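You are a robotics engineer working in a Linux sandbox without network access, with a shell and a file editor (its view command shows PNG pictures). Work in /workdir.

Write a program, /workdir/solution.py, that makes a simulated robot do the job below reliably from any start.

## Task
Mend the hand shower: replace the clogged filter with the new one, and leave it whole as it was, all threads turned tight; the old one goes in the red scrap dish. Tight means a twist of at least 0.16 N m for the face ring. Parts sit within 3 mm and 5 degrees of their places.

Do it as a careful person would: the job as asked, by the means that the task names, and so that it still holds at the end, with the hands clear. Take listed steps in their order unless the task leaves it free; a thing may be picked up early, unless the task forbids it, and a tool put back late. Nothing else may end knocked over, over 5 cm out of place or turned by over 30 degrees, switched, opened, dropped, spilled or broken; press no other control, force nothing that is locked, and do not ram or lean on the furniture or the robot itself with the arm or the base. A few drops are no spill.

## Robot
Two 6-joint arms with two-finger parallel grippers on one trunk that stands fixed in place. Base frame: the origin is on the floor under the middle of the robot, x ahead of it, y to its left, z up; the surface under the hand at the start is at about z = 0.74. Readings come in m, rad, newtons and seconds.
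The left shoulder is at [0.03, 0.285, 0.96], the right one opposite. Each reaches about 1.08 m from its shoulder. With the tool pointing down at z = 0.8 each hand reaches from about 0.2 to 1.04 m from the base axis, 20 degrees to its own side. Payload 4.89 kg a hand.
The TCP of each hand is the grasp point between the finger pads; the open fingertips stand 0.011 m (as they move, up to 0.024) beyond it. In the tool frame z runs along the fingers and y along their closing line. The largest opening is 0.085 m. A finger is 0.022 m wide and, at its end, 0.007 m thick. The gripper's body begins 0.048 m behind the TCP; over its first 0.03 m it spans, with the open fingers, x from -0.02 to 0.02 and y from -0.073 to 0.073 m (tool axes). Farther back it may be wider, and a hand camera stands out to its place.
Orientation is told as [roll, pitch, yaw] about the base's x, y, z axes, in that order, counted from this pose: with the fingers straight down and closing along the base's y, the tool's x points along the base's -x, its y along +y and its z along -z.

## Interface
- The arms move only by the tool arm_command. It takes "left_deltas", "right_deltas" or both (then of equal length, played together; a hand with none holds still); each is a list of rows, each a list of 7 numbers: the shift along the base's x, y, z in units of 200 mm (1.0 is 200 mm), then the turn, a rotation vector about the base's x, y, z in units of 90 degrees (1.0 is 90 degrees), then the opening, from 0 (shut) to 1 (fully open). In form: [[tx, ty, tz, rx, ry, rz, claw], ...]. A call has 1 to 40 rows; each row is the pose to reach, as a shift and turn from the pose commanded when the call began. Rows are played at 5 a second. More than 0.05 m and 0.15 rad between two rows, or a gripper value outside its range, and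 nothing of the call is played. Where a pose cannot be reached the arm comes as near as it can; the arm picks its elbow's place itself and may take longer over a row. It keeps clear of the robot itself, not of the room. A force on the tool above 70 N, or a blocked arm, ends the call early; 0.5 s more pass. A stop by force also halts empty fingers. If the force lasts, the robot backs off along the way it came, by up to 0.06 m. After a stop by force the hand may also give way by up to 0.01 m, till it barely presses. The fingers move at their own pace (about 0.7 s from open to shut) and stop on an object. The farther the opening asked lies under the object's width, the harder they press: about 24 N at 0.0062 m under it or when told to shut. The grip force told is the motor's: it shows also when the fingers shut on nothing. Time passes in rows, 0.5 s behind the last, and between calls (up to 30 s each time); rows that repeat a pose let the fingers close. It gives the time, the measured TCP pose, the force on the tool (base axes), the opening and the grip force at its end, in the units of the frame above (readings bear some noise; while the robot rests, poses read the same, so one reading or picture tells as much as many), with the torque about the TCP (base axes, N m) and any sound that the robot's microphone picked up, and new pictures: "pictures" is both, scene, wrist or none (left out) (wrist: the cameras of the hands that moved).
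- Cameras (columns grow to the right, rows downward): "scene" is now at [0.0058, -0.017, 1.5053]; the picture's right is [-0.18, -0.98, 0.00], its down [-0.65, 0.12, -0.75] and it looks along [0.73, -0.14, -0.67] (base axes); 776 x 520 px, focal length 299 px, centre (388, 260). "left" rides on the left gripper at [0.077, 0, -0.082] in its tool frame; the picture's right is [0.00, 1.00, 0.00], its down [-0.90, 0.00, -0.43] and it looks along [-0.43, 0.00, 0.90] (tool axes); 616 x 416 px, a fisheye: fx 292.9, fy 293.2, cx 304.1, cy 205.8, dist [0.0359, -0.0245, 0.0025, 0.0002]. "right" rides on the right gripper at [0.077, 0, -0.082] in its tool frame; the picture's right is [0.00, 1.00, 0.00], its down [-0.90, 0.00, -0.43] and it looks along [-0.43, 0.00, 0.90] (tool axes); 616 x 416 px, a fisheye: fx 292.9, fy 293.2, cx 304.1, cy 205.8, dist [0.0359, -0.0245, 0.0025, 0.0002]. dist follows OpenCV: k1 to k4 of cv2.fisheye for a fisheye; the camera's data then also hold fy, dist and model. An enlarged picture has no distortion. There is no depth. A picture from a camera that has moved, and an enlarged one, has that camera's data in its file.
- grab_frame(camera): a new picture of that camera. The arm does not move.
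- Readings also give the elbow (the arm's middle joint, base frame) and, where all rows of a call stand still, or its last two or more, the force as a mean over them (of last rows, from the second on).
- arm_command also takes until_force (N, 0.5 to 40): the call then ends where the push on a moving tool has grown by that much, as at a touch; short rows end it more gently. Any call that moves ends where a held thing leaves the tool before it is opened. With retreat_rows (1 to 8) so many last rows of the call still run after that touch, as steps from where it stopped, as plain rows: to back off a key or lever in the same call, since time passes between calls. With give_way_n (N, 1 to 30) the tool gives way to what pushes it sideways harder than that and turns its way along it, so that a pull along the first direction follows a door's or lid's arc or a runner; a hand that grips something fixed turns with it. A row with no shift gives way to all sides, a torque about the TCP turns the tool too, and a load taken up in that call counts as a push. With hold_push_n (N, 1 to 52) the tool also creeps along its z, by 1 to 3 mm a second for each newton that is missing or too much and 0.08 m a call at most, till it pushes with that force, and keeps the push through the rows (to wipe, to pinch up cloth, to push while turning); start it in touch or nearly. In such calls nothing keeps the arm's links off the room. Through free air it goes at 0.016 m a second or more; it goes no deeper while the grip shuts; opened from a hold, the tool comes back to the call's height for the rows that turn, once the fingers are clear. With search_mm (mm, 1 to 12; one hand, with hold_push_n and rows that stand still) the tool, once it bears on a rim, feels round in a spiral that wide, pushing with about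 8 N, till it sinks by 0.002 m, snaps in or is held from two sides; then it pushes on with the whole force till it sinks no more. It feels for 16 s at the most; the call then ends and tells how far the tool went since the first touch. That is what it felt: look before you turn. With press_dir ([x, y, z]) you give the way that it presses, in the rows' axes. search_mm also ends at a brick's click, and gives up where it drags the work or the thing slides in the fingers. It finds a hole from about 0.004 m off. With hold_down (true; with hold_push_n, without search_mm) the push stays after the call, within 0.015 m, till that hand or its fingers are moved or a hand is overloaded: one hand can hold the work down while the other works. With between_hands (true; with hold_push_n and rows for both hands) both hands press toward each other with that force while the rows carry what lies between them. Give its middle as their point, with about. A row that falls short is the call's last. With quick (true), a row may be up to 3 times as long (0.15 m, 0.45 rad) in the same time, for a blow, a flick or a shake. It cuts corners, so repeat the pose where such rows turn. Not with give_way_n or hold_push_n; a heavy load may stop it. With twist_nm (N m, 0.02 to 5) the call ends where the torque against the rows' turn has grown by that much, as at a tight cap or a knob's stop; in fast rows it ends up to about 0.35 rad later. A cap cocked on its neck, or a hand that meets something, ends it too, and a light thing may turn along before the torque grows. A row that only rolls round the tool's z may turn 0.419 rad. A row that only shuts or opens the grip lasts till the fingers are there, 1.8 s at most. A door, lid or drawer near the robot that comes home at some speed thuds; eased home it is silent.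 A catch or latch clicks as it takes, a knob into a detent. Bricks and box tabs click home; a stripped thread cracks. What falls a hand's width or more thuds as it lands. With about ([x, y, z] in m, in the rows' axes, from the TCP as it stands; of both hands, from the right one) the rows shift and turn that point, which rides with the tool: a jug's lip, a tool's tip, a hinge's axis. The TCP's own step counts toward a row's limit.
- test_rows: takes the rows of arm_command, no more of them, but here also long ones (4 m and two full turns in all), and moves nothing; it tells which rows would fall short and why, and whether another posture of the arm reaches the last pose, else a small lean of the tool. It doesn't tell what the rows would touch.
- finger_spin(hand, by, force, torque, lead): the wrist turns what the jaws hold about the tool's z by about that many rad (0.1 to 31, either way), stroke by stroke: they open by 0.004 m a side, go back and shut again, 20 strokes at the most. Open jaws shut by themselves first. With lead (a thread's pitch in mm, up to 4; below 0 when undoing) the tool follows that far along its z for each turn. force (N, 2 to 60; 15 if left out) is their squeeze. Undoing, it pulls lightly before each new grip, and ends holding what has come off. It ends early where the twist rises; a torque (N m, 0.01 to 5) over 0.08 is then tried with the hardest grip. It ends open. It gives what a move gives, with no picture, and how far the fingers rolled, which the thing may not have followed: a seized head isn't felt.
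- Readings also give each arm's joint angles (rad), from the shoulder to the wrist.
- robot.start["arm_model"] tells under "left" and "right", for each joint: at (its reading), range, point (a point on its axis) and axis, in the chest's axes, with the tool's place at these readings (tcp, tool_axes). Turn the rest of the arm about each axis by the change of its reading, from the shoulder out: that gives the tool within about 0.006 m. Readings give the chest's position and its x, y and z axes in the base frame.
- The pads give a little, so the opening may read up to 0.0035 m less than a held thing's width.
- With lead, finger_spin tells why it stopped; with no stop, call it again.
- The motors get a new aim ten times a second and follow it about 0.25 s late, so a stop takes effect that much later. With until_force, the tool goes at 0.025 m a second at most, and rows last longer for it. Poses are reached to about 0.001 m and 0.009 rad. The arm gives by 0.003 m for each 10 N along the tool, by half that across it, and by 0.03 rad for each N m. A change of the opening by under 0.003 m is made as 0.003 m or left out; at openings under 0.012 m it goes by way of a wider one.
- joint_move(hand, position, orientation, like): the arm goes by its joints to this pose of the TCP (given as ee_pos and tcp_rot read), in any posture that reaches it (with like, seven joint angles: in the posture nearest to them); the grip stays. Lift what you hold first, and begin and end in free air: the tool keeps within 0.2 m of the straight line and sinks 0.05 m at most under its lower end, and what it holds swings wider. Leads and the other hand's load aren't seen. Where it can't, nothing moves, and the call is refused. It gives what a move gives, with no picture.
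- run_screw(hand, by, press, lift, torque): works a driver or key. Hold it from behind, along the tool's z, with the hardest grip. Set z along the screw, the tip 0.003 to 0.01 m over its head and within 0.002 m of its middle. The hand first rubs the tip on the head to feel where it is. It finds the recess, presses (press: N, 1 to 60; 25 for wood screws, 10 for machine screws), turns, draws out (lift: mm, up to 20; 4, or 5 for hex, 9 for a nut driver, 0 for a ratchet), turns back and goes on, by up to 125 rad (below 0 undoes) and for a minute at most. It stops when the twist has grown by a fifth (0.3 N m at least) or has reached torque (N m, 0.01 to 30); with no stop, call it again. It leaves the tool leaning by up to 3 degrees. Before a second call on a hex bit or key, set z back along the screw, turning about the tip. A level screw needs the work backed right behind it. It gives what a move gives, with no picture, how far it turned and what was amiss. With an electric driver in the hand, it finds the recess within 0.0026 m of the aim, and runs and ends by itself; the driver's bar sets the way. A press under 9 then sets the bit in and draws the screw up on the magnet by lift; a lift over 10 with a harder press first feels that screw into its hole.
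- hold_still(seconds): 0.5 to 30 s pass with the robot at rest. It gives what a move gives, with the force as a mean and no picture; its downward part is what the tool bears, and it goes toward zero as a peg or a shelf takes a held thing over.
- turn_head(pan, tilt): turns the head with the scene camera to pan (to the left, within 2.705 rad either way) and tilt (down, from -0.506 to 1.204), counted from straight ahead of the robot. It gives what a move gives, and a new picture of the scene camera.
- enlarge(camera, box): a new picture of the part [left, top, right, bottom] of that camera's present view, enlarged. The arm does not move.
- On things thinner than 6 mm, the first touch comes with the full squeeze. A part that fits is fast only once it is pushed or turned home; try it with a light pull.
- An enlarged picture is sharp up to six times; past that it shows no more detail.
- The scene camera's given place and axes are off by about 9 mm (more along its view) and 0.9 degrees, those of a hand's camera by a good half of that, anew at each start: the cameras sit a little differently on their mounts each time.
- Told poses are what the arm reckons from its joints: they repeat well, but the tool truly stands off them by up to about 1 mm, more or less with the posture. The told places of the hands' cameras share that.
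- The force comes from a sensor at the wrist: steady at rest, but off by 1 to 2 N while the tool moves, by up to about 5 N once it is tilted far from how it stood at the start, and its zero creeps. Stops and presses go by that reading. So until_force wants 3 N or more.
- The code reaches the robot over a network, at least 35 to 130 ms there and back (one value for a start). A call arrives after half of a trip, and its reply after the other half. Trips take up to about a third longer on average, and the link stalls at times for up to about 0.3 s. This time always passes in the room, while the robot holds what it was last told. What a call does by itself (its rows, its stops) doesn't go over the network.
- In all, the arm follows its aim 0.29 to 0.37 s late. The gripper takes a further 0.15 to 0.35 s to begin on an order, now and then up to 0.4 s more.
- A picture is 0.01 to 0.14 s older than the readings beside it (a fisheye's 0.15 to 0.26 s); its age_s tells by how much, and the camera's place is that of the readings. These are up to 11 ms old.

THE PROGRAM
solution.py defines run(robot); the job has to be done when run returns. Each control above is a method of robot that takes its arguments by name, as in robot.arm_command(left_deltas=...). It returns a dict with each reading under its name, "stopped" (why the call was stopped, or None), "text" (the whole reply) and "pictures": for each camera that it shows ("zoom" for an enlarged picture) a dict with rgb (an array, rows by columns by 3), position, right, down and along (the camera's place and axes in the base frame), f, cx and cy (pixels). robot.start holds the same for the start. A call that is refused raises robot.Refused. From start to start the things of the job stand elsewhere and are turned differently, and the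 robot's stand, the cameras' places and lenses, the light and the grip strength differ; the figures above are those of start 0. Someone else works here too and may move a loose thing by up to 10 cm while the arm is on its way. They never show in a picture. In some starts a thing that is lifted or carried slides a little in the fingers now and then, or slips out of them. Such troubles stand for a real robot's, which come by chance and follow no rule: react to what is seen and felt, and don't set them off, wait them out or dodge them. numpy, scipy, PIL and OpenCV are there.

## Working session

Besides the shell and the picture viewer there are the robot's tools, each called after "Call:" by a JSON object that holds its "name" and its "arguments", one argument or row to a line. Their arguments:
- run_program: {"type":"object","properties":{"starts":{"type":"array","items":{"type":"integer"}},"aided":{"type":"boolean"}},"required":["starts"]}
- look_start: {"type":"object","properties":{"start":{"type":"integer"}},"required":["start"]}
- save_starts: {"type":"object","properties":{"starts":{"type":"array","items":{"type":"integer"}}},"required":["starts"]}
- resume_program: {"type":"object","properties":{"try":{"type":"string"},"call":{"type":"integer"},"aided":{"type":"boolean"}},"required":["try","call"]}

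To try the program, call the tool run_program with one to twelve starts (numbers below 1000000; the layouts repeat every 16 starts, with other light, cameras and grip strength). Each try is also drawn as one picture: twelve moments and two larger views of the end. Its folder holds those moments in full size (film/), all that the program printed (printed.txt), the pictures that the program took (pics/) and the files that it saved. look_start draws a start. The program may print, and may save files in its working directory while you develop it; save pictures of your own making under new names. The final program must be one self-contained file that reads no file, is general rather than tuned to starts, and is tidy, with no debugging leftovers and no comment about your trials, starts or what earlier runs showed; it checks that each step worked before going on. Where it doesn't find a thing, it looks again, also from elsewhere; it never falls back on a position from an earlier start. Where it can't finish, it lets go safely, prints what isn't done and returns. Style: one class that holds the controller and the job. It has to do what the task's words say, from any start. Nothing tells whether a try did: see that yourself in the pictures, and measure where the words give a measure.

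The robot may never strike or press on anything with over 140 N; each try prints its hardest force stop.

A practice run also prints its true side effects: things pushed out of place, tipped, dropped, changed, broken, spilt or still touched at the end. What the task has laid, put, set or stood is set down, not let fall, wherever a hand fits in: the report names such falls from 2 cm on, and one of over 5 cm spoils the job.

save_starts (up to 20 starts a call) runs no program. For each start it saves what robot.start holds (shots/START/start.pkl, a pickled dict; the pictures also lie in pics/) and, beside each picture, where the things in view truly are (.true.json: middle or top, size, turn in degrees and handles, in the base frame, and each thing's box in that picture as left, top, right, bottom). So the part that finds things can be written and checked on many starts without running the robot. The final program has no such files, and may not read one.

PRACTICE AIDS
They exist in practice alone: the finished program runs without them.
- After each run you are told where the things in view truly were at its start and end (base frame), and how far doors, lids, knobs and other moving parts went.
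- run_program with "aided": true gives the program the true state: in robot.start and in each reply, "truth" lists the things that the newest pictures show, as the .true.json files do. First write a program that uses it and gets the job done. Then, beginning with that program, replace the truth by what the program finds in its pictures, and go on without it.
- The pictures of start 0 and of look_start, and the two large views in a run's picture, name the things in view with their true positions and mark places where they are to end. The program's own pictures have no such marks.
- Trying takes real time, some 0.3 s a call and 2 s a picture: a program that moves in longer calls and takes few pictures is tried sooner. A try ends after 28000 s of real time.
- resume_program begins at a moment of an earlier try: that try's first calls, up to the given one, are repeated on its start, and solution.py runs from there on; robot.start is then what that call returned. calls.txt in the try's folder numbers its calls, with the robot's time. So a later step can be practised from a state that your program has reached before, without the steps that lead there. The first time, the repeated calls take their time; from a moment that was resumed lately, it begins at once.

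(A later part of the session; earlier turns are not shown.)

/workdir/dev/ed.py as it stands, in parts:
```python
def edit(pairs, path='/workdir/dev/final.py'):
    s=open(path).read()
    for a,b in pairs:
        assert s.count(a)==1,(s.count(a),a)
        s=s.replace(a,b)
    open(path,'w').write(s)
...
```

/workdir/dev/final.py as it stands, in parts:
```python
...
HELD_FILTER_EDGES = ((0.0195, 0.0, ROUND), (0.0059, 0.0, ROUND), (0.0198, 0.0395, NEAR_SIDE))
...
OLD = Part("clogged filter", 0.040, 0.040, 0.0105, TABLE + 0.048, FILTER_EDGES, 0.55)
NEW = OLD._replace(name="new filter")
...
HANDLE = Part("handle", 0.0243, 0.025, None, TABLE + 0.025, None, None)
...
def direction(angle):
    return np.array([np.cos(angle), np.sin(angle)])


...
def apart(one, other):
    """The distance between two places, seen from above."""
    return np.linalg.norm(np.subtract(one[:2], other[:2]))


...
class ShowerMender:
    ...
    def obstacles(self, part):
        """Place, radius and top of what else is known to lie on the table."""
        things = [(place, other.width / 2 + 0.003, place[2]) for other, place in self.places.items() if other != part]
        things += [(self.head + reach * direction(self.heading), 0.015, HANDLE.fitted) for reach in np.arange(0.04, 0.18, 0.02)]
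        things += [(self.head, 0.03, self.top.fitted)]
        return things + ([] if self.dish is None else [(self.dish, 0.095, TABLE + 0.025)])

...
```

```bash
cd /workdir && sed -n 720,1100p dev/final.py; cat dev/build.sh; cat dev/wrap.py; cat dev/restore.py
```

```text
                    return face
        raise RuntimeError(f"the {part.name} was not found")

    def pick(self, hand, part, depth=None):
        """Takes a part by its rim, unless the hand has it already."""
        if self.held[hand] == part:
            return
        face = self.approach(hand, part)
        pose = self.aim[hand]
        tips = face[:3] + [0.0, 0.0, 0.011 * abs(np.sin(pose[4])) - (depth or part.depth)]
        grip = tips - tool_axes(pose)[:, 2] * fingertip(part.width)
        self.move(hand, grip[:2], z=grip[2] + (depth or part.depth) + 0.015, step=0.015)
        if self.move(hand, grip, step=0.005, rest=2, until_force=6):
            self.blocked += 1
            raise InterruptedError(f"the fingers met something beside the {part.name}")
        view = self.look(hand, face, 0.042)
        seen = find_part(view, part, [face], 0.006, least=0.45)
        if seen is None:
            raise InterruptedError(f"the {part.name} is not between the fingers")
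        face = np.r_[at_height(view, seen, face[2]), face[3:]]
        self.settle(hand, grip + [*(face[:2] - tips[:2]), 0.0])
        self.close_on(hand, part)
        self.note_held(hand, part, face)

    def note_held(self, hand, part, face):
        pose = self.pose(hand)
        self.held[hand] = part
        self.in_tool[hand] = (face[:3] - pose[:3]) @ tool_axes(pose), face_axes(face)[:, 2] @ tool_axes(pose)

    def held_face(self, hand):
        pose, (middle, normal) = self.pose(hand), self.in_tool[hand]
        return face_from(pose[:3] + tool_axes(pose) @ middle, tool_axes(pose) @ normal)

    def held_bottom(self, hand):
        """The height of the lowest point of the held part."""
        part, face = self.held[hand], self.held_face(hand)
        return lowered(face, part.height)[2] - part.width / 2 * np.sin(np.hypot(*face[3:]))

    def measure_held(self, hand):
        """Looks at how the held part sits in the fingers now. Tells whether it could be seen."""
        part, face = self.held[hand], self.held_face(hand)
        view, hinge = self.look(hand, face, 0.042), tool_axes(self.pose(hand))[:2, 1]
        for leans in ([0.0], np.arange(-0.35, 0.36, 0.07)):
            guesses = [face + [0.0, 0.0, dz, *(lean * hinge)]
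                       for lean in leans for dz in (0.0, -0.0025, 0.0025, -0.005, 0.005, -0.0075)]
            seen = find_part(view, part, guesses, 0.012, least=0.55, edges=HELD_FILTER_EDGES if part in (OLD, NEW) else None)
            if seen is not None:
                self.note_held(hand, part, seen)
                return True
        return False

    def carry(self, hand, goal, **turn):
        """Carries the held part to over a place, low, but so that it clears what lies on the way if it slides."""
        part = self.held[hand]
        way = np.linspace(self.pose(hand)[:2], goal, 30)
        tops = [top for place, radius, top in self.obstacles(part)
                if np.linalg.norm(way - place[:2], axis=1).min() < radius + part.width / 2 + 0.015]
        margin = np.clip(fingertip(part.width) - self.in_tool[hand][0][2], 0.011, 0.02)
        clear = max([TABLE + 0.023] + [top + margin for top in tops])
        for _ in range(3):
            lift = clear - self.held_bottom(hand)
            if lift < 0.002:
                break
            self.move(hand, z=self.aim[hand][2] + lift, step=0.005, rest=2)
            if self.push(hand) < -4:
                self.move(hand, z=self.aim[hand][2] - lift, step=0.005)
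                self.release(hand, part)
                self.let_go_of_shower()
                raise InterruptedError(f"the {part.name} did not come free")
            self.measure_held(hand)
        self.move(hand, goal, z=self.aim[hand][2] + clear - self.held_bottom(hand), step=0.025, rest=2, **turn)

    def line_up(self, hand, axis):
        """Brings the held part upright over a place. Tells whether it was seen to be so."""
        for _ in range(3):
            seen = self.measure_held(hand)
            face, pose = self.held_face(hand), self.aim[hand].copy()
            lean = face[3:] if np.hypot(*face[3:]) > 0.017 else np.zeros(2)
            upright = Rotation.from_rotvec([*-lean, 0.0])
            angles = (upright * Rotation.from_euler("xyz", pose[3:])).as_euler("xyz")
            pose[3:] += wrapped(angles - pose[3:])
            middle = lowered(face, self.held[hand].height / 2)[:3] - self.pose(hand)[:3]
            pose[:2] = axis - upright.apply(middle)[:2]
            self.move(hand, pose, step=0.01, turn=0.05, rest=1)
            self.settle(hand, pose)
            if not lean.any():
                break
        return seen

    def set_down(self, hand, floor=TABLE):
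        """Lowers the held part onto what is under it, lets go and rises."""
        part = self.held[hand]
        if self.touch_down(hand, self.held_bottom(hand) - floor) > 0.009:
            self.taken_spots.append(self.held_face(hand)[:2])
            self.move(hand, z=self.aim[hand][2] + 0.015)
            raise InterruptedError(f"something is in the way under the {part.name}")
        self.places[part] = np.r_[self.held_face(hand)[:2], floor + part.height]
        self.release(hand, part)
        self.rise(hand)

    def set_aside(self, part):
        """Sets the part in the left hand down on a free spot."""
        spot = self.free_spot(part)
        self.carry("left", spot, yaw=SIDEWAYS)
        self.line_up("left", spot)
        self.set_down("left")

    # The ring's thread

    def ring_height(self):
        """The height of the top of the ring on the head."""
        _, face = self.see_on_head(RING, RING_TIGHT + np.arange(0.0, 0.016, 0.0025))
        if face is None:
            raise InterruptedError("the face ring does not show on the head")
        return face[2]

    def grip_ring(self, top, yaw):
        """Takes a new grip on the ring, whose top is at the given height. Returns the hand's height."""
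        height = max(top, RING_TIGHT) - RING.depth + fingertip(RING.width)
        self.move("left", gap=RING.width + 0.013)
        self.move("left", self.head, yaw=yaw)
        if self.move("left", z=height, step=0.005, rest=1, until_force=8):
            raise InterruptedError("the fingers met something beside the face ring")
        self.settle("left", [*self.head, height])
        self.close_on("left", RING)
        return height

    def unscrew_ring(self):
        """Turns the ring off its thread and ends holding it."""
        self.hold_shower(FAR_HOLD)
        top = self.ring_height()
        for _ in range(14):
            height = self.grip_ring(top, STROKE[0])
            lead = THREAD_LEAD * (STROKE[1] - STROKE[0])
            self.move("left", z=height + lead + 0.0005, yaw=STROKE[1], rest=2)
            top = min(top + lead, RING.fitted + 0.0005)
            if top > RING.fitted - 0.0003:
                self.move("left", z=height + lead + 0.003, rest=2)
                if self.push("left") > -2:
                    self.note_held("left", RING, level_face(self.head, top + 0.003))
                    self.places[RING] = np.r_[self.head, RING.fitted]
                    return
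                self.move("left", z=height + lead)
        raise RuntimeError("the face ring does not come off its thread")

    def tighten_ring(self):
        """Turns the ring down its thread and against its stop."""
        self.hold_shower(FAR_HOLD)
        top = self.ring_height()
        for _ in range(11):
            height = self.grip_ring(top, STROKE[1])
            lead = THREAD_LEAD * (STROKE[1] - STROKE[0])
            stiff = self.move("left", z=height - lead - 0.001, yaw=STROKE[0], turn=0.1, twist_nm=0.12)
            top -= THREAD_LEAD * (STROKE[1] - self.aim["left"][5])
            if stiff:
                break
        twist = 0.0
        if stiff and top < RING_TIGHT + 0.0025:
            for _ in range(80):
                if self.aim["left"][5] < STROKE[0] - 0.2:
                    self.grip_ring(top, SIDEWAYS)
                self.move("left", yaw=self.aim["left"][5] - (0.04 if twist < 0.17 else 0.018), rest=2)
                twist = self.twist("left")
                if twist > FINAL_TWIST:
                    break
        self.release("left", RING)
        self.move("left", z=TABLE + 0.098)
        if twist > FINAL_TWIST and self.ring_height() < RING_TIGHT + 0.0015:
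            self.measure_head()
            return
        self.unscrew_ring()
        self.attempt(self.put_on, RING)
        raise InterruptedError("the face ring did not run down its thread")

    # The job

    def take_off(self, part, uncovered, hold):
        """Lifts a part off the head and sets it aside."""
        if part not in self.places or apart(self.places[part], self.head) < 0.02:
            self.hold_shower(hold)
            self.places.setdefault(part, np.r_[self.head, part.fitted])
        self.pick("left", part)
        self.top = uncovered
        self.set_aside(part)

    def put_on(self, part):
        """Seats a part on the head."""
        self.hold_shower(NEAR_HOLD if part == NEW else FAR_HOLD)
        self.pick("left", part)
        if abs(self.aim["left"][4]) > 0.1 or not self.hold:
            self.set_aside(part)
            self.hold_shower(NEAR_HOLD if part == NEW else FAR_HOLD)
            self.pick("left", part)
        self.carry("left", self.head, yaw=SIDEWAYS)
        if not self.line_up("left", self.head):
            self.set_aside(part)
            raise InterruptedError(f"the {part.name} can't be seen in the fingers")
        short = self.touch_down("left", self.held_face("left")[2] - part.fitted)
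        home = self.aim["left"][2] - short
        if short > (0.031 if part == NEW else 0.009):
            self.move("left", z=self.aim["left"][2] + 0.012, step=0.005, rest=1)
            raise InterruptedError(f"the {part.name} caught on its way down")
        if short > (0.0245 if part == NEW else 0.0025):
            self.feel_round("left")
        self.move("left", z=home - 0.008, step=0.001, until_force=15 if part == NEW else 8)
        self.places[part] = np.r_[self.head, part.fitted]
        self.release("left", part)
        _, face = self.see_on_head(part, part.fitted + np.arange(0.0, 0.012, 0.003))
        if face is None or face[2] > part.fitted + 0.002 or np.hypot(*face[3:]) > 0.05:
            raise InterruptedError(f"the {part.name} does not sit home")
        del self.places[part]
        if part != RING:
            self.top = part

    def find_scrap_dish(self):
        self.dish = next(self.leads(None, lambda view, patch: find_dish(view, patch, 0.16)), None)
        if self.dish is None:
            raise RuntimeError("the scrap dish was not found")

    def find_new_filter(self):
        face = next(self.leads(None, lambda view, patch: find_standing(view, NEW, patch)), None)
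        if face is None:
            raise RuntimeError("the new filter was not found")
        self.places[NEW] = face[:3]

    def lay_shower_back(self):
        self.park("left")
        self.move_shower(*self.home or (self.head, self.heading))

    def scrap_old_filter(self):
        if not self.held["right"]:
            if self.dish is None:
                self.find_scrap_dish()
            self.pick("right", OLD, depth=0.028)
        if apart(self.aim["right"], self.dish) > 0.25:
            before = self.dish - [0.2, 0.0]
            self.carry("right", [min(self.aim["right"][0], before[0]), before[1]], yaw=0.0)
            self.carry("right", before)
            self.measure_held("right")
        for _ in range(4):
            yaw, pitch = outward("right", self.dish - [0.04, 0.0])
            spot = self.dish - 0.012 * direction(yaw)
            self.carry("right", spot, yaw=yaw, pitch=pitch)
            dish = find_dish(self.look("right"), self.dish, 0.12)
            if dish is None:
                self.dish = None
                self.carry("right", [BENCH[0], spot[1]], pitch=0.0)
                self.set_down("right")
                raise InterruptedError("the scrap dish is not where it was")
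            moved, self.dish = apart(dish, self.dish), dish
            if moved < 0.012:
                break
        self.measure_held("right")
        self.set_down("right", TABLE + 0.004)
        self.move("right", z=TRAVEL + 0.03, rest=2)
        face, dish = self.spot("right", OLD), find_dish(self.look("right"), self.dish, 0.12)
        if face is None or dish is None or apart(face, dish) > 0.05:
            raise InterruptedError("the clogged filter is not in the dish")

    def attempt(self, step, *arguments):
        for _ in range(ATTEMPTS):
            try:
                step(*arguments)
                self.blocked = 0
                return
            except InterruptedError as trouble:
                print(f"Trying again: {trouble}.")
            for hand in PARKED:
                if not self.held[hand] and self.opening[hand] == 0.0:
                    self.move(hand, gap=self.gap(hand) + 0.016)
        raise RuntimeError("it failed again and again")

    def withdraw(self):
        """Sets down whatever is still held and takes both hands away."""
        for hand in PARKED:
            if self.held[hand] and not (hand == "right" and self.hold):
                with suppress(InterruptedError):
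                    self.move(hand, z=TABLE + 0.02, step=0.002, until_force=5)
            self.held[hand] = None
            with suppress(InterruptedError):
                self.move(hand, gap=max(self.opening[hand], self.gap(hand) + 0.02))
                self.park(hand)

    def mend(self):
        steps = [
            ("find the scrap dish", self.find_scrap_dish),
            ("find the new filter", self.find_new_filter),
            ("unscrew the face ring", self.unscrew_ring),
            ("take off the face ring", self.take_off, RING, PLATE, FAR_HOLD),
            ("take off the spray plate", self.take_off, PLATE, OLD, FAR_HOLD),
            ("take out the clogged filter", self.take_off, OLD, CUP, NEAR_HOLD),
            ("check the empty cup", self.measure_head),
            ("put in the new filter", self.put_on, NEW),
            ("put the spray plate back", self.put_on, PLATE),
            ("put the face ring back", self.put_on, RING),
            ("tighten the face ring", self.tighten_ring),
            ("lay the shower back", self.lay_shower_back),
            ("put the clogged filter in the scrap dish", self.scrap_old_filter),
        ]
        try:
            while steps:
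                self.attempt(*steps[0][1:])
                steps.pop(0)
            print("Done: the new filter is in, the ring is tight and the clogged filter is in the scrap dish.")
        except (RuntimeError, InterruptedError, self.robot.Refused) as trouble:
            print(f"Stopped, as {trouble}. Not done: {', '.join(step[0] for step in steps)}.")
        finally:
            self.withdraw()


def run(robot):
    ShowerMender(robot).mend()
#!/bin/bash
cd /workdir
if [ "$1" = pure ]; then cp dev/final.py solution.py; else cat dev/final.py dev/wrap.py $2 > solution.py; fi
python -c "import ast;ast.parse(open('solution.py').read())" && wc -l solution.py


# ---- development wrapper
import functools, traceback, time
np.set_printoptions(precision=4, suppress=True, linewidth=200)
_LOG = open('log.txt', 'w'); _D = [0]; _N = [0]; _M = [None]
def _log(*a): _LOG.write('%d %s%s\n' % (_N[0], ' ' * _D[0], ' '.join(map(str, a)))); _LOG.flush()
def _fmt(x):
    if isinstance(x, Part): return x.name
    if isinstance(x, dict): return 'view'
    if isinstance(x, (tuple, list)): return '(' + ','.join(_fmt(y) for y in x[:3]) + ')'
    if isinstance(x, (float, np.floating)): return '%.4f' % x
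    return getattr(x, '__name__', str(x))
def _trace(name, f, skip):
    @functools.wraps(f)
    def g(*a, **k):
        _log('>', name, *[_fmt(x) for x in a[skip:]]); _D[0] += 1
        try: r = f(*a, **k)
        except Exception as e:
            _D[0] -= 1; _log('<!', name, repr(e)); raise
        _D[0] -= 1
        if r is not None: _log('<', name, _fmt(r))
        if name == 'calibrate': _log('mount', a[0].mount_errors, a[0].head)
        if name == 'measure_held': _log('in_tool', a[0].in_tool[a[1]][0] * 1000, a[0].in_tool[a[1]][1])
        return r
    return g
for _n in 'locate_shower move_shower hold_shower calibrate measure_head approach pick measure_held carry line_up set_aside ring_height unscrew_ring tighten_ring take_off put_on find_scrap_dish lay_shower_back scrap_old_filter withdraw touch_down'.split():
    if hasattr(ShowerMender, _n): setattr(ShowerMender, _n, _trace(_n, getattr(ShowerMender, _n), 1))
def _result(name, f):
    def g(*a, **k):
        r = f(*a, **k); _log('=', name, _fmt(a[1]) if name == 'find_part' else '', r); return r
    return g
for _n in ('find_part', 'find_heading', 'find_dish'): globals()[_n] = _result(_n, globals()[_n])
class _Proxy:
    def __init__(s, r): s.r = r; s.start = r.start; s.Refused = r.Refused
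    def __getattr__(s, n):
        def f(**k):
            _N[0] += 1; o = getattr(s.r, n)(**k)
            if n == 'arm_command':
                h = 'left' if 'left_deltas' in k else 'right'
                _log('.', h[0], o['t'], np.round(np.array(o[h + '_ee_pos']) * 1000, 1).tolist(), o[h + '_tcp_rot'], 'F', o[h + '_contact_force'], 'Tz', o[h + '_wrist_torque'][2], 'g', o[h + '_finger_gap'], (o['stopped'] or '')[:70],
                     *[l[:120] for l in o['text'].split('\n') if l.strip() and not l.startswith(('left_', 'right_', 'chest', 'head', 't:', 'left joints', 'right joints', 'stopped'))])
            else: _log('pic', n, k.get('camera'))
            return o
        return f
def run(robot):
    try: ShowerMender(_Proxy(robot)).mend()
    except Exception: print(traceback.format_exc()[-900:])


def restore(robot, mounts, **state):
    p = _Proxy(robot)
    s = dict(robot.start)
    s['pictures'] = {c: robot.grab_frame(camera=c)['pictures'][c] for c in ('scene', 'left', 'right')}
    p.start = s
    m = ShowerMender(p)
    m.mount_errors = {k: np.array(v) for k, v in mounts.items()}
    for h in PARKED:
        m.opening[h] = m.gap(h) if s[h + '_grasp_force'] < 10 else 0.0
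    for k, v in state.items(): setattr(m, k, v)
    return m
```

```bash
cd /workdir && awk 'length>120{print FILENAME": "FNR": "length}' dev/final.py; cat dev/ed.py; cat dev/summ.py; ls; ls tries 2>/dev/null | tail -5
```

```text
dev/final.py: 655: 128
dev/final.py: 679: 122
dev/final.py: 765: 125
def edit(pairs, path='/workdir/dev/final.py'):
    s=open(path).read()
    for a,b in pairs:
        assert s.count(a)==1,(s.count(a),a)
        s=s.replace(a,b)
    open(path,'w').write(s)
def between(a,b,new,path='/workdir/dev/final.py'):
    s=open(path).read(); assert s.count(a)==1,(s.count(a),a); i=s.index(a); j=s.index(b,i+1)
    open(path,'w').write(s[:i]+new+s[j:])
import sys,glob,re
for d in sorted(glob.glob('/workdir/runs/%s_start*'%sys.argv[1]),key=lambda s:int(s.split('start')[1])):
    L=open(d+'/log.txt').read().split('\n')
    part=None;out=[];tz=[];tight=False
    for l in L:
        m=re.search(r'> put_on (.*)',l)
        if m: part=m.group(1).split()[1]
        if '> tighten_ring' in l: part=None;tight=True
        if '> lay_shower' in l: tight=False
        if '< touch_down' in l and part: out.append('%s %.1f'%(part,float(l.split()[-1])*1000))
        m=re.search(r' \. l .*Tz (\S+)',l)
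        if m and tight: tz.append(float(m.group(1)))
    tr=[l.split()[0] for l in L if re.match(r'\d+ <! ',l)]
    print(d.split('/')[-1],'; '.join(out),'| Tz',max(tz) if tz else None,'| retries at',tr)
dev
pics
runs
shots
solution.py
start0
tools_dump.py
```

```bash
cd /workdir && cp dev/final.py dev/final_v025.py && python - <<'E'
import sys; sys.path.insert(0,'dev')
from ed import edit
edit([
("""        things += [(self.head + reach * direction(self.heading), 0.015, HANDLE.fitted) for reach in np.arange(0.04, 0.18, 0.02)]
""","""        things += [(self.head + reach * direction(self.heading), 0.015, HANDLE.fitted)
                   for reach in np.arange(0.04, 0.18, 0.02)]
"""),
("""            fingers = [place[:2] + side * (part.width / 2 + 0.02) * direction(yaw + turn + np.pi / 2) for side in (-1, 1)]
            return sum(max(0.0, radius + 0.02 - apart(finger, other))
                       for finger in fingers for other, radius, _ in self.obstacles(part))
""","""            aside = (part.width / 2 + 0.02) * direction(yaw + turn + np.pi / 2)
            return sum(max(0.0, radius + 0.02 - apart(finger, other))
                       for finger in (place[:2] - aside, place[:2] + aside)
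                       for other, radius, _ in self.obstacles(part))
"""),
("""        for leans in ([0.0], np.arange(-0.35, 0.36, 0.07)):
""","""        edges = HELD_FILTER_EDGES if part in (OLD, NEW) else None
        for leans in ([0.0], np.arange(-0.35, 0.36, 0.07)):
"""),
("least=0.55, edges=HELD_FILTER_EDGES if part in (OLD, NEW) else None)","least=0.55, edges=edges)"),
])
E
awk 'length>120{print FILENAME": "FNR": "length}' dev/final.py; dev/build.sh dev
```

```text
1082 solution.py
```

Call:
{"name": "run_program", "arguments": {
  "starts": [43,44,45,46,47,48,49,50,51,52,53,54]
}}

```text
start 43: the program ran to its end; ended at 633 s after 383 calls; force stops 0; side effects: none; picture: runs/026_start43/film.png
truly, at the start (base frame, m): hand shower middle [0.82, -0.146, 0.758], turned -128.0 degrees; new filter middle [0.898, 0.079, 0.765], turned 177.0 degrees; spray plate middle [0.864, -0.089, 0.784], turned -128.0 degrees; face ring middle [0.864, -0.089, 0.775], turned -128.0 degrees; red scrap dish top [0.912, -0.356, 0.744], turned -98.0 degrees
truly, at the end (base frame, m): hand shower middle [0.824, -0.138, 0.758], turned -128.0 degrees; spray plate middle [0.867, -0.081, 0.784], turned -145.0 degrees; face ring middle [0.868, -0.081, 0.775], turned -124.0 degrees; clogged filter middle [0.883, -0.366, 0.764], turned -123.0 degrees; red scrap dish top [0.912, -0.356, 0.744], turned -98.0 degrees
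Trying again: the face ring is not between the fingers.
Trying again: the clogged filter slipped out of the fingers.
Done: the new filter is in, the ring is tight and the clogged filter is in the scrap dish.

start 44: the program ran to its end; ended at 648 s after 353 calls; force stops 0; side effects: none; picture: runs/026_start44/film.png
truly, at the start (base frame, m): hand shower middle [0.808, -0.159, 0.758], turned -89.0 degrees; new filter middle [0.789, 0.103, 0.765], turned 31.0 degrees; spray plate middle [0.807, -0.087, 0.784], turned -89.0 degrees; face ring middle [0.807, -0.087, 0.775], turned -89.0 degrees; red scrap dish top [0.855, -0.358, 0.744], turned -94.0 degrees; red scrap dish middle [0.855, -0.358, 0.752], turned -94.0 degrees; spares tray middle [0.841, 0.104, 0.745], turned -91.0 degrees
truly, at the end (base frame, m): hand shower middle [0.807, -0.162, 0.758], turned -89.0 degrees; new filter middle [0.806, -0.09, 0.768], turned 33.0 degrees; spray plate middle [0.806, -0.09, 0.784], turned -98.0 degrees; face ring middle [0.805, -0.09, 0.775], turned -89.0 degrees; clogged filter middle [0.842, -0.361, 0.764], turned -128.0 degrees; red scrap dish top [0.855, -0.358, 0.744], turned -94.0 degrees; blue pyjama top middle [0.843, 0.479, 0.776], its own corners (two of the hem, then the upper outer ends) [[0.764, 0.475, 0.745], [0.836, 0.483, 0.745], [0.892, 0.381, 0.745], [0.788, 0.556, 0.745]], the middle of its top edge [0.927, 0.456, 0.749], 20% lying open; wash tub middle [0.84, 0.47, 0.785], turned -90.0 degrees
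Done: the new filter is in, the ring is tight and the clogged filter is in the scrap dish.

start 45: the program ran to its end; ended at 583 s after 349 calls; force stops 0; side effects: none; picture: runs/026_start45/film.png
truly, at the start (base frame, m): hand shower middle [0.775, -0.176, 0.758], turned -65.0 degrees; new filter middle [0.87, 0.105, 0.765], turned -177.0 degrees; spray plate middle [0.744, -0.111, 0.784], turned -65.0 degrees; face ring middle [0.744, -0.111, 0.775], turned -65.0 degrees; red scrap dish top [0.923, -0.43, 0.744], turned -91.0 degrees; spares tray middle [0.848, 0.111, 0.745], turned -87.0 degrees; red scrap dish middle [0.923, -0.43, 0.752], turned -91.0 degrees
truly, at the end (base frame, m): hand shower middle [0.776, -0.18, 0.758], turned -65.0 degrees; new filter middle [0.746, -0.114, 0.768], turned 140.0 degrees; spray plate middle [0.746, -0.114, 0.784], turned -65.0 degrees; face ring middle [0.746, -0.115, 0.775], turned -67.0 degrees; clogged filter middle [0.901, -0.432, 0.764], turned -132.0 degrees; red scrap dish top [0.923, -0.43, 0.744], turned -91.0 degrees; blue pyjama top middle [0.843, 0.479, 0.776], its own corners (two of the hem, then the upper outer ends) [[0.764, 0.475, 0.745], [0.836, 0.483, 0.745], [0.892, 0.381, 0.745], [0.788, 0.556, 0.745]], the middle of its top edge [0.927, 0.456, 0.749], 20% lying open; wash tub middle [0.84, 0.47, 0.785], turned -90.0 degrees
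Done: the new filter is in, the ring is tight and the clogged filter is in the scrap dish.

start 46: the program ran to its end; ended at 638 s after 355 calls; force stops 0; side effects: none; picture: runs/026_start46/film.png
truly, at the start (base frame, m): hand shower middle [0.877, -0.18, 0.758], turned -71.0 degrees; new filter middle [0.776, 0.121, 0.765], turned -83.0 degrees; spray plate middle [0.854, -0.112, 0.784], turned -71.0 degrees; face ring middle [0.854, -0.112, 0.775], turned -71.0 degrees; red scrap dish top [0.889, -0.385, 0.744], turned -72.0 degrees; red scrap dish middle [0.889, -0.385, 0.752], turned -72.0 degrees; spares tray middle [0.846, 0.128, 0.745], turned -103.0 degrees
truly, at the end (base frame, m): hand shower middle [0.878, -0.189, 0.758], turned -71.0 degrees; new filter middle [0.855, -0.121, 0.768], turned -65.0 degrees; spray plate middle [0.855, -0.122, 0.784], turned -68.0 degrees; face ring middle [0.855, -0.121, 0.775], turned -72.0 degrees; clogged filter middle [0.861, -0.381, 0.764], turned -129.0 degrees; red scrap dish top [0.889, -0.385, 0.744], turned -72.0 degrees; blue pyjama top middle [0.843, 0.479, 0.776], its own corners (two of the hem, then the upper outer ends) [[0.764, 0.475, 0.745], [0.836, 0.483, 0.745], [0.892, 0.381, 0.745], [0.788, 0.556, 0.745]], the middle of its top edge [0.927, 0.456, 0.749], 20% lying open; wash tub middle [0.84, 0.47, 0.785], turned -90.0 degrees
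Done: the new filter is in, the ring is tight and the clogged filter is in the scrap dish.

start 47: the program ran to its end; ended at 626 s after 353 calls; force stops 0; side effects: none; picture: runs/026_start47/film.png
truly, at the start (base frame, m): hand shower middle [0.895, -0.212, 0.758], turned -89.0 degrees; new filter middle [0.843, 0.111, 0.765], turned 19.0 degrees; spray plate middle [0.893, -0.14, 0.784], turned -89.0 degrees; face ring middle [0.893, -0.14, 0.775], turned -89.0 degrees; red scrap dish top [0.848, -0.443, 0.744], turned -115.0 degrees; spares tray middle [0.855, 0.095, 0.745], turned -90.0 degrees; red scrap dish middle [0.848, -0.443, 0.752], turned -115.0 degrees; wash tub middle [0.84, 0.47, 0.785], turned -90.0 degrees
truly, at the end (base frame, m): hand shower middle [0.894, -0.206, 0.758], turned -88.0 degrees; new filter middle [0.892, -0.134, 0.768], turned -48.0 degrees; spray plate middle [0.891, -0.134, 0.784], turned -89.0 degrees; face ring middle [0.892, -0.134, 0.775], turned -88.0 degrees; clogged filter middle [0.832, -0.438, 0.764], turned -133.0 degrees; red scrap dish top [0.848, -0.443, 0.744], turned -115.0 degrees; red scrap dish middle [0.848, -0.443, 0.752], turned -115.0 degrees; blue pyjama top middle [0.843, 0.479, 0.776], its own corners (two of the hem, then the upper outer ends) [[0.764, 0.475, 0.745], [0.836, 0.483, 0.745], [0.892, 0.381, 0.745], [0.788, 0.556, 0.745]], the middle of its top edge [0.927, 0.456, 0.749], 20% lying open; wash tub middle [0.84, 0.47, 0.785], turned -90.0 degrees
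Done: the new filter is in, the ring is tight and the clogged filter is in the scrap dish.

start 48: the program ran to its end; ended at 618 s after 355 calls; force stops 0; side effects: none; picture: runs/026_start48/film.png
truly, at the start (base frame, m): hand shower middle [0.795, -0.127, 0.758], turned -48.0 degrees; new filter middle [0.878, 0.06, 0.765], turned 132.0 degrees; spray plate middle [0.746, -0.074, 0.784], turned -48.0 degrees; face ring middle [0.746, -0.074, 0.775], turned -48.0 degrees; red scrap dish top [0.881, -0.427, 0.744], turned -81.0 degrees; red scrap dish middle [0.881, -0.427, 0.752], turned -81.0 degrees; spares tray middle [0.842, 0.127, 0.745], turned -89.0 degrees
truly, at the end (base frame, m): hand shower middle [0.781, -0.129, 0.758], turned -47.0 degrees; new filter middle [0.733, -0.075, 0.768], turned 107.0 degrees; spray plate middle [0.733, -0.075, 0.784], turned -61.0 degrees; face ring middle [0.733, -0.076, 0.775], turned -41.0 degrees; clogged filter middle [0.861, -0.421, 0.764], turned -122.0 degrees; red scrap dish top [0.881, -0.427, 0.744], turned -81.0 degrees; blue pyjama top middle [0.843, 0.479, 0.776], its own corners (two of the hem, then the upper outer ends) [[0.764, 0.475, 0.745], [0.836, 0.483, 0.745], [0.892, 0.381, 0.745], [0.788, 0.556, 0.745]], the middle of its top edge [0.927, 0.456, 0.749], 20% lying open; wash tub middle [0.84, 0.47, 0.785], turned -90.0 degrees
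Done: the new filter is in, the ring is tight and the clogged filter is in the scrap dish.

start 49: the program ran to its end; ended at 613 s after 355 calls; force stops 0; side effects: none; picture: runs/026_start49/film.png
truly, at the start (base frame, m): hand shower middle [0.9, -0.205, 0.758], turned -101.0 degrees; new filter middle [0.867, 0.064, 0.765], turned 23.0 degrees; spray plate middle [0.914, -0.135, 0.784], turned -101.0 degrees; face ring middle [0.914, -0.135, 0.775], turned -101.0 degrees; red scrap dish top [0.923, -0.407, 0.744], turned -84.0 degrees; red scrap dish middle [0.923, -0.407, 0.752], turned -84.0 degrees; spares tray middle [0.855, 0.095, 0.745], turned -90.0 degrees
truly, at the end (base frame, m): hand shower middle [0.901, -0.2, 0.758], turned -101.0 degrees; new filter middle [0.914, -0.129, 0.768], turned -52.0 degrees; spray plate middle [0.914, -0.13, 0.784], turned -103.0 degrees; face ring middle [0.914, -0.129, 0.775], turned -101.0 degrees; clogged filter middle [0.891, -0.394, 0.764], turned -130.0 degrees; red scrap dish top [0.923, -0.407, 0.744], turned -84.0 degrees; blue pyjama top middle [0.843, 0.479, 0.776], its own corners (two of the hem, then the upper outer ends) [[0.764, 0.475, 0.745], [0.836, 0.483, 0.745], [0.892, 0.381, 0.745], [0.788, 0.556, 0.745]], the middle of its top edge [0.927, 0.456, 0.749], 20% lying open; wash tub middle [0.84, 0.47, 0.785], turned -90.0 degrees
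Done: the new filter is in, the ring is tight and the clogged filter is in the scrap dish.

start 50: the program ran to its end; ended at 651 s after 358 calls; force stops 0; side effects: none; picture: runs/026_start50/film.png
truly, at the start (base frame, m): hand shower middle [0.839, -0.174, 0.758], turned -117.0 degrees; new filter middle [0.828, 0.116, 0.765], turned -18.0 degrees; spray plate middle [0.871, -0.11, 0.784], turned -117.0 degrees; face ring middle [0.871, -0.11, 0.775], turned -117.0 degrees; red scrap dish top [0.907, -0.404, 0.744], turned -84.0 degrees; red scrap dish middle [0.907, -0.404, 0.752], turned -84.0 degrees; spares tray middle [0.862, 0.088, 0.745], turned -86.0 degrees
truly, at the end (base frame, m): hand shower middle [0.838, -0.174, 0.758], turned -116.0 degrees; new filter middle [0.869, -0.109, 0.769], turned -111.0 degrees; spray plate middle [0.869, -0.109, 0.785], turned -115.0 degrees; face ring middle [0.869, -0.109, 0.775], turned -122.0 degrees; clogged filter middle [0.878, -0.399, 0.764], turned -130.0 degrees; red scrap dish top [0.907, -0.404, 0.744], turned -84.0 degrees; blue pyjama top middle [0.843, 0.479, 0.776], its own corners (two of the hem, then the upper outer ends) [[0.764, 0.475, 0.745], [0.836, 0.483, 0.745], [0.892, 0.381, 0.745], [0.788, 0.556, 0.745]], the middle of its top edge [0.927, 0.456, 0.749], 20% lying open; wash tub middle [0.84, 0.47, 0.785], turned -90.0 degrees
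Done: the new filter is in, the ring is tight and the clogged filter is in the scrap dish.

start 51: the program ran to its end; ended at 616 s after 345 calls; force stops 0; side effects: none; picture: runs/026_start51/film.png
truly, at the start (base frame, m): hand shower middle [0.754, -0.085, 0.758], turned -102.0 degrees; new filter middle [0.814, 0.128, 0.765], turned -104.0 degrees; spray plate middle [0.769, -0.015, 0.784], turned -102.0 degrees; face ring middle [0.769, -0.015, 0.775], turned -102.0 degrees; red scrap dish top [0.882, -0.355, 0.744], turned -107.0 degrees; spares tray middle [0.849, 0.193, 0.745], turned -88.0 degrees
truly, at the end (base frame, m): hand shower middle [0.754, -0.085, 0.758], turned -102.0 degrees; new filter middle [0.769, -0.015, 0.768], turned 176.0 degrees; spray plate middle [0.769, -0.015, 0.784], turned -95.0 degrees; face ring middle [0.769, -0.014, 0.775], turned -108.0 degrees; clogged filter middle [0.87, -0.356, 0.764], turned -126.0 degrees; red scrap dish top [0.882, -0.355, 0.744], turned -107.0 degrees; spares tray middle [0.849, 0.193, 0.745], turned -88.0 degrees
Done: the new filter is in, the ring is tight and the clogged filter is in the scrap dish.

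start 52: the program ran to its end; ended at 625 s after 346 calls; force stops 0; side effects: none; picture: runs/026_start52/film.png
truly, at the start (base frame, m): hand shower middle [0.83, -0.239, 0.758], turned -89.0 degrees; new filter middle [0.86, 0.071, 0.765], turned -22.0 degrees; spray plate middle [0.829, -0.167, 0.784], turned -89.0 degrees; face ring middle [0.829, -0.167, 0.775], turned -89.0 degrees; red scrap dish top [0.916, -0.465, 0.744], turned -118.0 degrees; red scrap dish middle [0.916, -0.465, 0.752], turned -118.0 degrees
truly, at the end (base frame, m): hand shower middle [0.825, -0.239, 0.758], turned -89.0 degrees; new filter middle [0.823, -0.167, 0.768], turned -86.0 degrees; spray plate middle [0.824, -0.166, 0.784], turned -86.0 degrees; face ring middle [0.824, -0.167, 0.775], turned -91.0 degrees; clogged filter middle [0.903, -0.463, 0.764], turned -129.0 degrees; red scrap dish top [0.916, -0.465, 0.744], turned -118.0 degrees
Done: the new filter is in, the ring is tight and the clogged filter is in the scrap dish.

start 53: the program ran to its end; ended at 642 s after 379 calls; force stops 0; side effects: none; picture: runs/026_start53/film.png
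truly, at the start (base frame, m): hand shower middle [0.871, -0.188, 0.758], turned -77.0 degrees; new filter middle [0.884, 0.03, 0.765], turned -77.0 degrees; spray plate middle [0.855, -0.118, 0.784], turned -77.0 degrees; face ring middle [0.855, -0.118, 0.775], turned -77.0 degrees; red scrap dish top [0.979, -0.411, 0.744], turned -71.0 degrees; spares tray middle [0.907, 0.102, 0.745], turned -95.0 degrees
truly, at the end (base frame, m): hand shower middle [0.867, -0.186, 0.758], turned -78.0 degrees; new filter middle [0.852, -0.115, 0.768], turned -133.0 degrees; spray plate middle [0.852, -0.116, 0.784], turned -84.0 degrees; face ring middle [0.852, -0.116, 0.775], turned -69.0 degrees; clogged filter middle [0.945, -0.405, 0.764], turned -130.0 degrees; red scrap dish top [0.979, -0.411, 0.744], turned -71.0 degrees
Trying again: the new filter is not between the fingers.
Done: the new filter is in, the ring is tight and the clogged filter is in the scrap dish.

start 54: the program ran to its end; ended at 674 s after 382 calls; force stops 0; side effects: none; picture: runs/026_start54/film.png
truly, at the start (base frame, m): hand shower middle [0.913, -0.195, 0.758], turned -62.0 degrees; new filter middle [0.897, 0.045, 0.765], turned 78.0 degrees; spray plate middle [0.88, -0.131, 0.784], turned -62.0 degrees; face ring middle [0.88, -0.131, 0.775], turned -62.0 degrees; red scrap dish top [0.902, -0.405, 0.744], turned -110.0 degrees; red scrap dish middle [0.902, -0.405, 0.752], turned -110.0 degrees; spares tray middle [0.855, 0.096, 0.745], turned -72.0 degrees
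truly, at the end (base frame, m): hand shower middle [0.915, -0.192, 0.758], turned -62.0 degrees; spray plate middle [0.881, -0.128, 0.784], turned -60.0 degrees; face ring middle [0.881, -0.128, 0.775], turned -69.0 degrees; clogged filter middle [0.886, -0.404, 0.764], turned -127.0 degrees; red scrap dish top [0.902, -0.405, 0.744], turned -110.0 degrees; blue pyjama top middle [0.843, 0.479, 0.776], its own corners (two of the hem, then the upper outer ends) [[0.764, 0.475, 0.745], [0.836, 0.483, 0.745], [0.892, 0.381, 0.745], [0.788, 0.556, 0.745]], the middle of its top edge [0.927, 0.456, 0.749], 20% lying open; wash tub middle [0.84, 0.47, 0.785], turned -90.0 degrees
Trying again: the face ring is not between the fingers.
Done: the new filter is in, the ring is tight and the clogged filter is in the scrap dish.
```

```bash
cd /workdir && python dev/summ.py 026; for s in 43 54; do echo == $s; grep -n -E "put_on|<! |find_part new" runs/026_start$s/log.txt | cut -c1-170 | tail -32; done; ls runs/026_start43; cat dev/pics.py
```

```text
026_start43 filter 16.0; plate 0.7; ring 0.2 | Tz 0.42 | retries at ['221', '348']
026_start44 filter 19.7; plate 0.2; ring 4.9 | Tz 0.5 | retries at []
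026_start45 filter -0.2; plate 0.3; ring -0.0 | Tz 0.57 | retries at []
026_start46 filter 16.6; plate 0.2; ring -0.4 | Tz 0.56 | retries at []
026_start47 filter 1.0; plate 1.3; ring 5.6 | Tz 0.53 | retries at []
026_start48 filter -0.1; plate 0.2; ring -0.7 | Tz 0.47 | retries at []
026_start49 filter 0.8; plate 0.8; ring 0.8 | Tz 0.37 | retries at []
026_start50 filter -0.6; plate 0.7; ring 0.1 | Tz 0.47 | retries at []
026_start51 filter 20.3; plate 1.0; ring 0.7 | Tz 0.49 | retries at []
026_start52 filter -0.5; plate 0.3; ring 4.4 | Tz 0.36 | retries at []
026_start53 filter -0.7; filter -0.2; plate 0.2; ring -0.5 | Tz 0.39 | retries at ['172']
026_start54 filter -0.6; filter -0.0; plate 0.4; ring -0.3 | Tz 0.59 | retries at ['239']
== 43
15:9 = find_part new filter None
17:10 = find_part new filter None
19:11 = find_part new filter [ 0.9186  0.0625  0.782   0.     -0.    ]
262:166 > put_on new filter
269:169    = find_part new filter [ 0.8973  0.0782  0.7859 -0.0001  0.0198]
272:171    = find_part new filter [0.8974 0.0785 0.7857 0.0022 0.0194]
277:174   = find_part new filter [ 0.899   0.078   0.7841 -0.0009  0.0073]
284:178    = find_part new filter [ 0.8989  0.0783  0.8267 -0.0044  0.012 ]
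291:180    = find_part new filter [ 0.6324 -0.0599  0.8279  0.0081  0.0067]
304:187  = find_part new filter [ 0.632  -0.0572  0.7886  0.0175  0.0046]
305:187 > put_on spray plate
316:195    = find_part new filter [ 0.632  -0.0573  0.7884  0.0183  0.003 ]
356:215 > put_on face ring
369:221  <! pick InterruptedError('the face ring is not between the fingers')
370:221 <! put_on InterruptedError('the face ring is not between the fingers')
371:221 > put_on face ring
564:348  <! carry InterruptedError('the clogged filter slipped out of the fingers')
565:348 <! scrap_old_filter InterruptedError('the clogged filter slipped out of the fingers')
== 54
15:9 = find_part new filter None
17:10 = find_part new filter None
19:11 = find_part new filter [0.8733 0.0486 0.782  0.     0.    ]
262:166 > put_on new filter
269:169    = find_part new filter [0.8966 0.0452 0.7854 0.0086 0.0085]
272:171    = find_part new filter [0.8968 0.0451 0.7852 0.0079 0.008 ]
277:174   = find_part new filter [0.8973 0.0448 0.7841 0.0085 0.0023]
285:178     = find_part new filter [0.8972 0.0447 0.8021 0.0056 0.0007]
292:180     = find_part new filter [ 0.6546  0.0455  0.803  -0.0014 -0.0013]
309:188    = find_part new filter [ 0.6553  0.0501  0.7803  0.0106 -0.004 ]
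314:191   = find_part new filter [ 0.655   0.0498  0.7798  0.0107 -0.0057]
321:195    = find_part new filter [ 0.6543  0.05    0.8263  0.0021 -0.0031]
328:197    = find_part new filter [ 0.6307 -0.0532  0.8275  0.0022 -0.004 ]
342:205  = find_part new filter [ 0.6314 -0.0537  0.7883  0.011  -0.0039]
343:205 > put_on spray plate
354:213    = find_part new filter [ 0.6313 -0.0536  0.7883  0.0142 -0.0044]
394:233 > put_on face ring
407:239  <! pick InterruptedError('the face ring is not between the fingers')
408:239 <! put_on InterruptedError('the face ring is not between the fingers')
409:239 > put_on face ring
calls.txt
film
film.png
log.txt
pics
printed.txt
solution.py
import glob,sys,re
sys.path.insert(0,'/workdir/dev')
def pic(run,call):
    d='/workdir/runs/'+run
    calls=[int(l.split()[0]) for l in open(d+'/log.txt') if re.match(r'\d+ +pic ',l)]
    files=[f for f in sorted(glob.glob(d+'/pics/*.png'),key=lambda f:int(f.split('/')[-1].split('_')[0])) if '/000_' not in f]
    assert len(calls)==len(files),(len(calls),len(files))
    return files[calls.index(call)]
if __name__=='__main__':
    from mont import mont
    fs=[]
    for a in sys.argv[3:]:
        r,cs=a.split(':'); fs+=[pic(r,int(c)) for c in cs.split(',')]
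    mont(fs,'/tmp/m.png',int(sys.argv[1]),int(sys.argv[2]))
```

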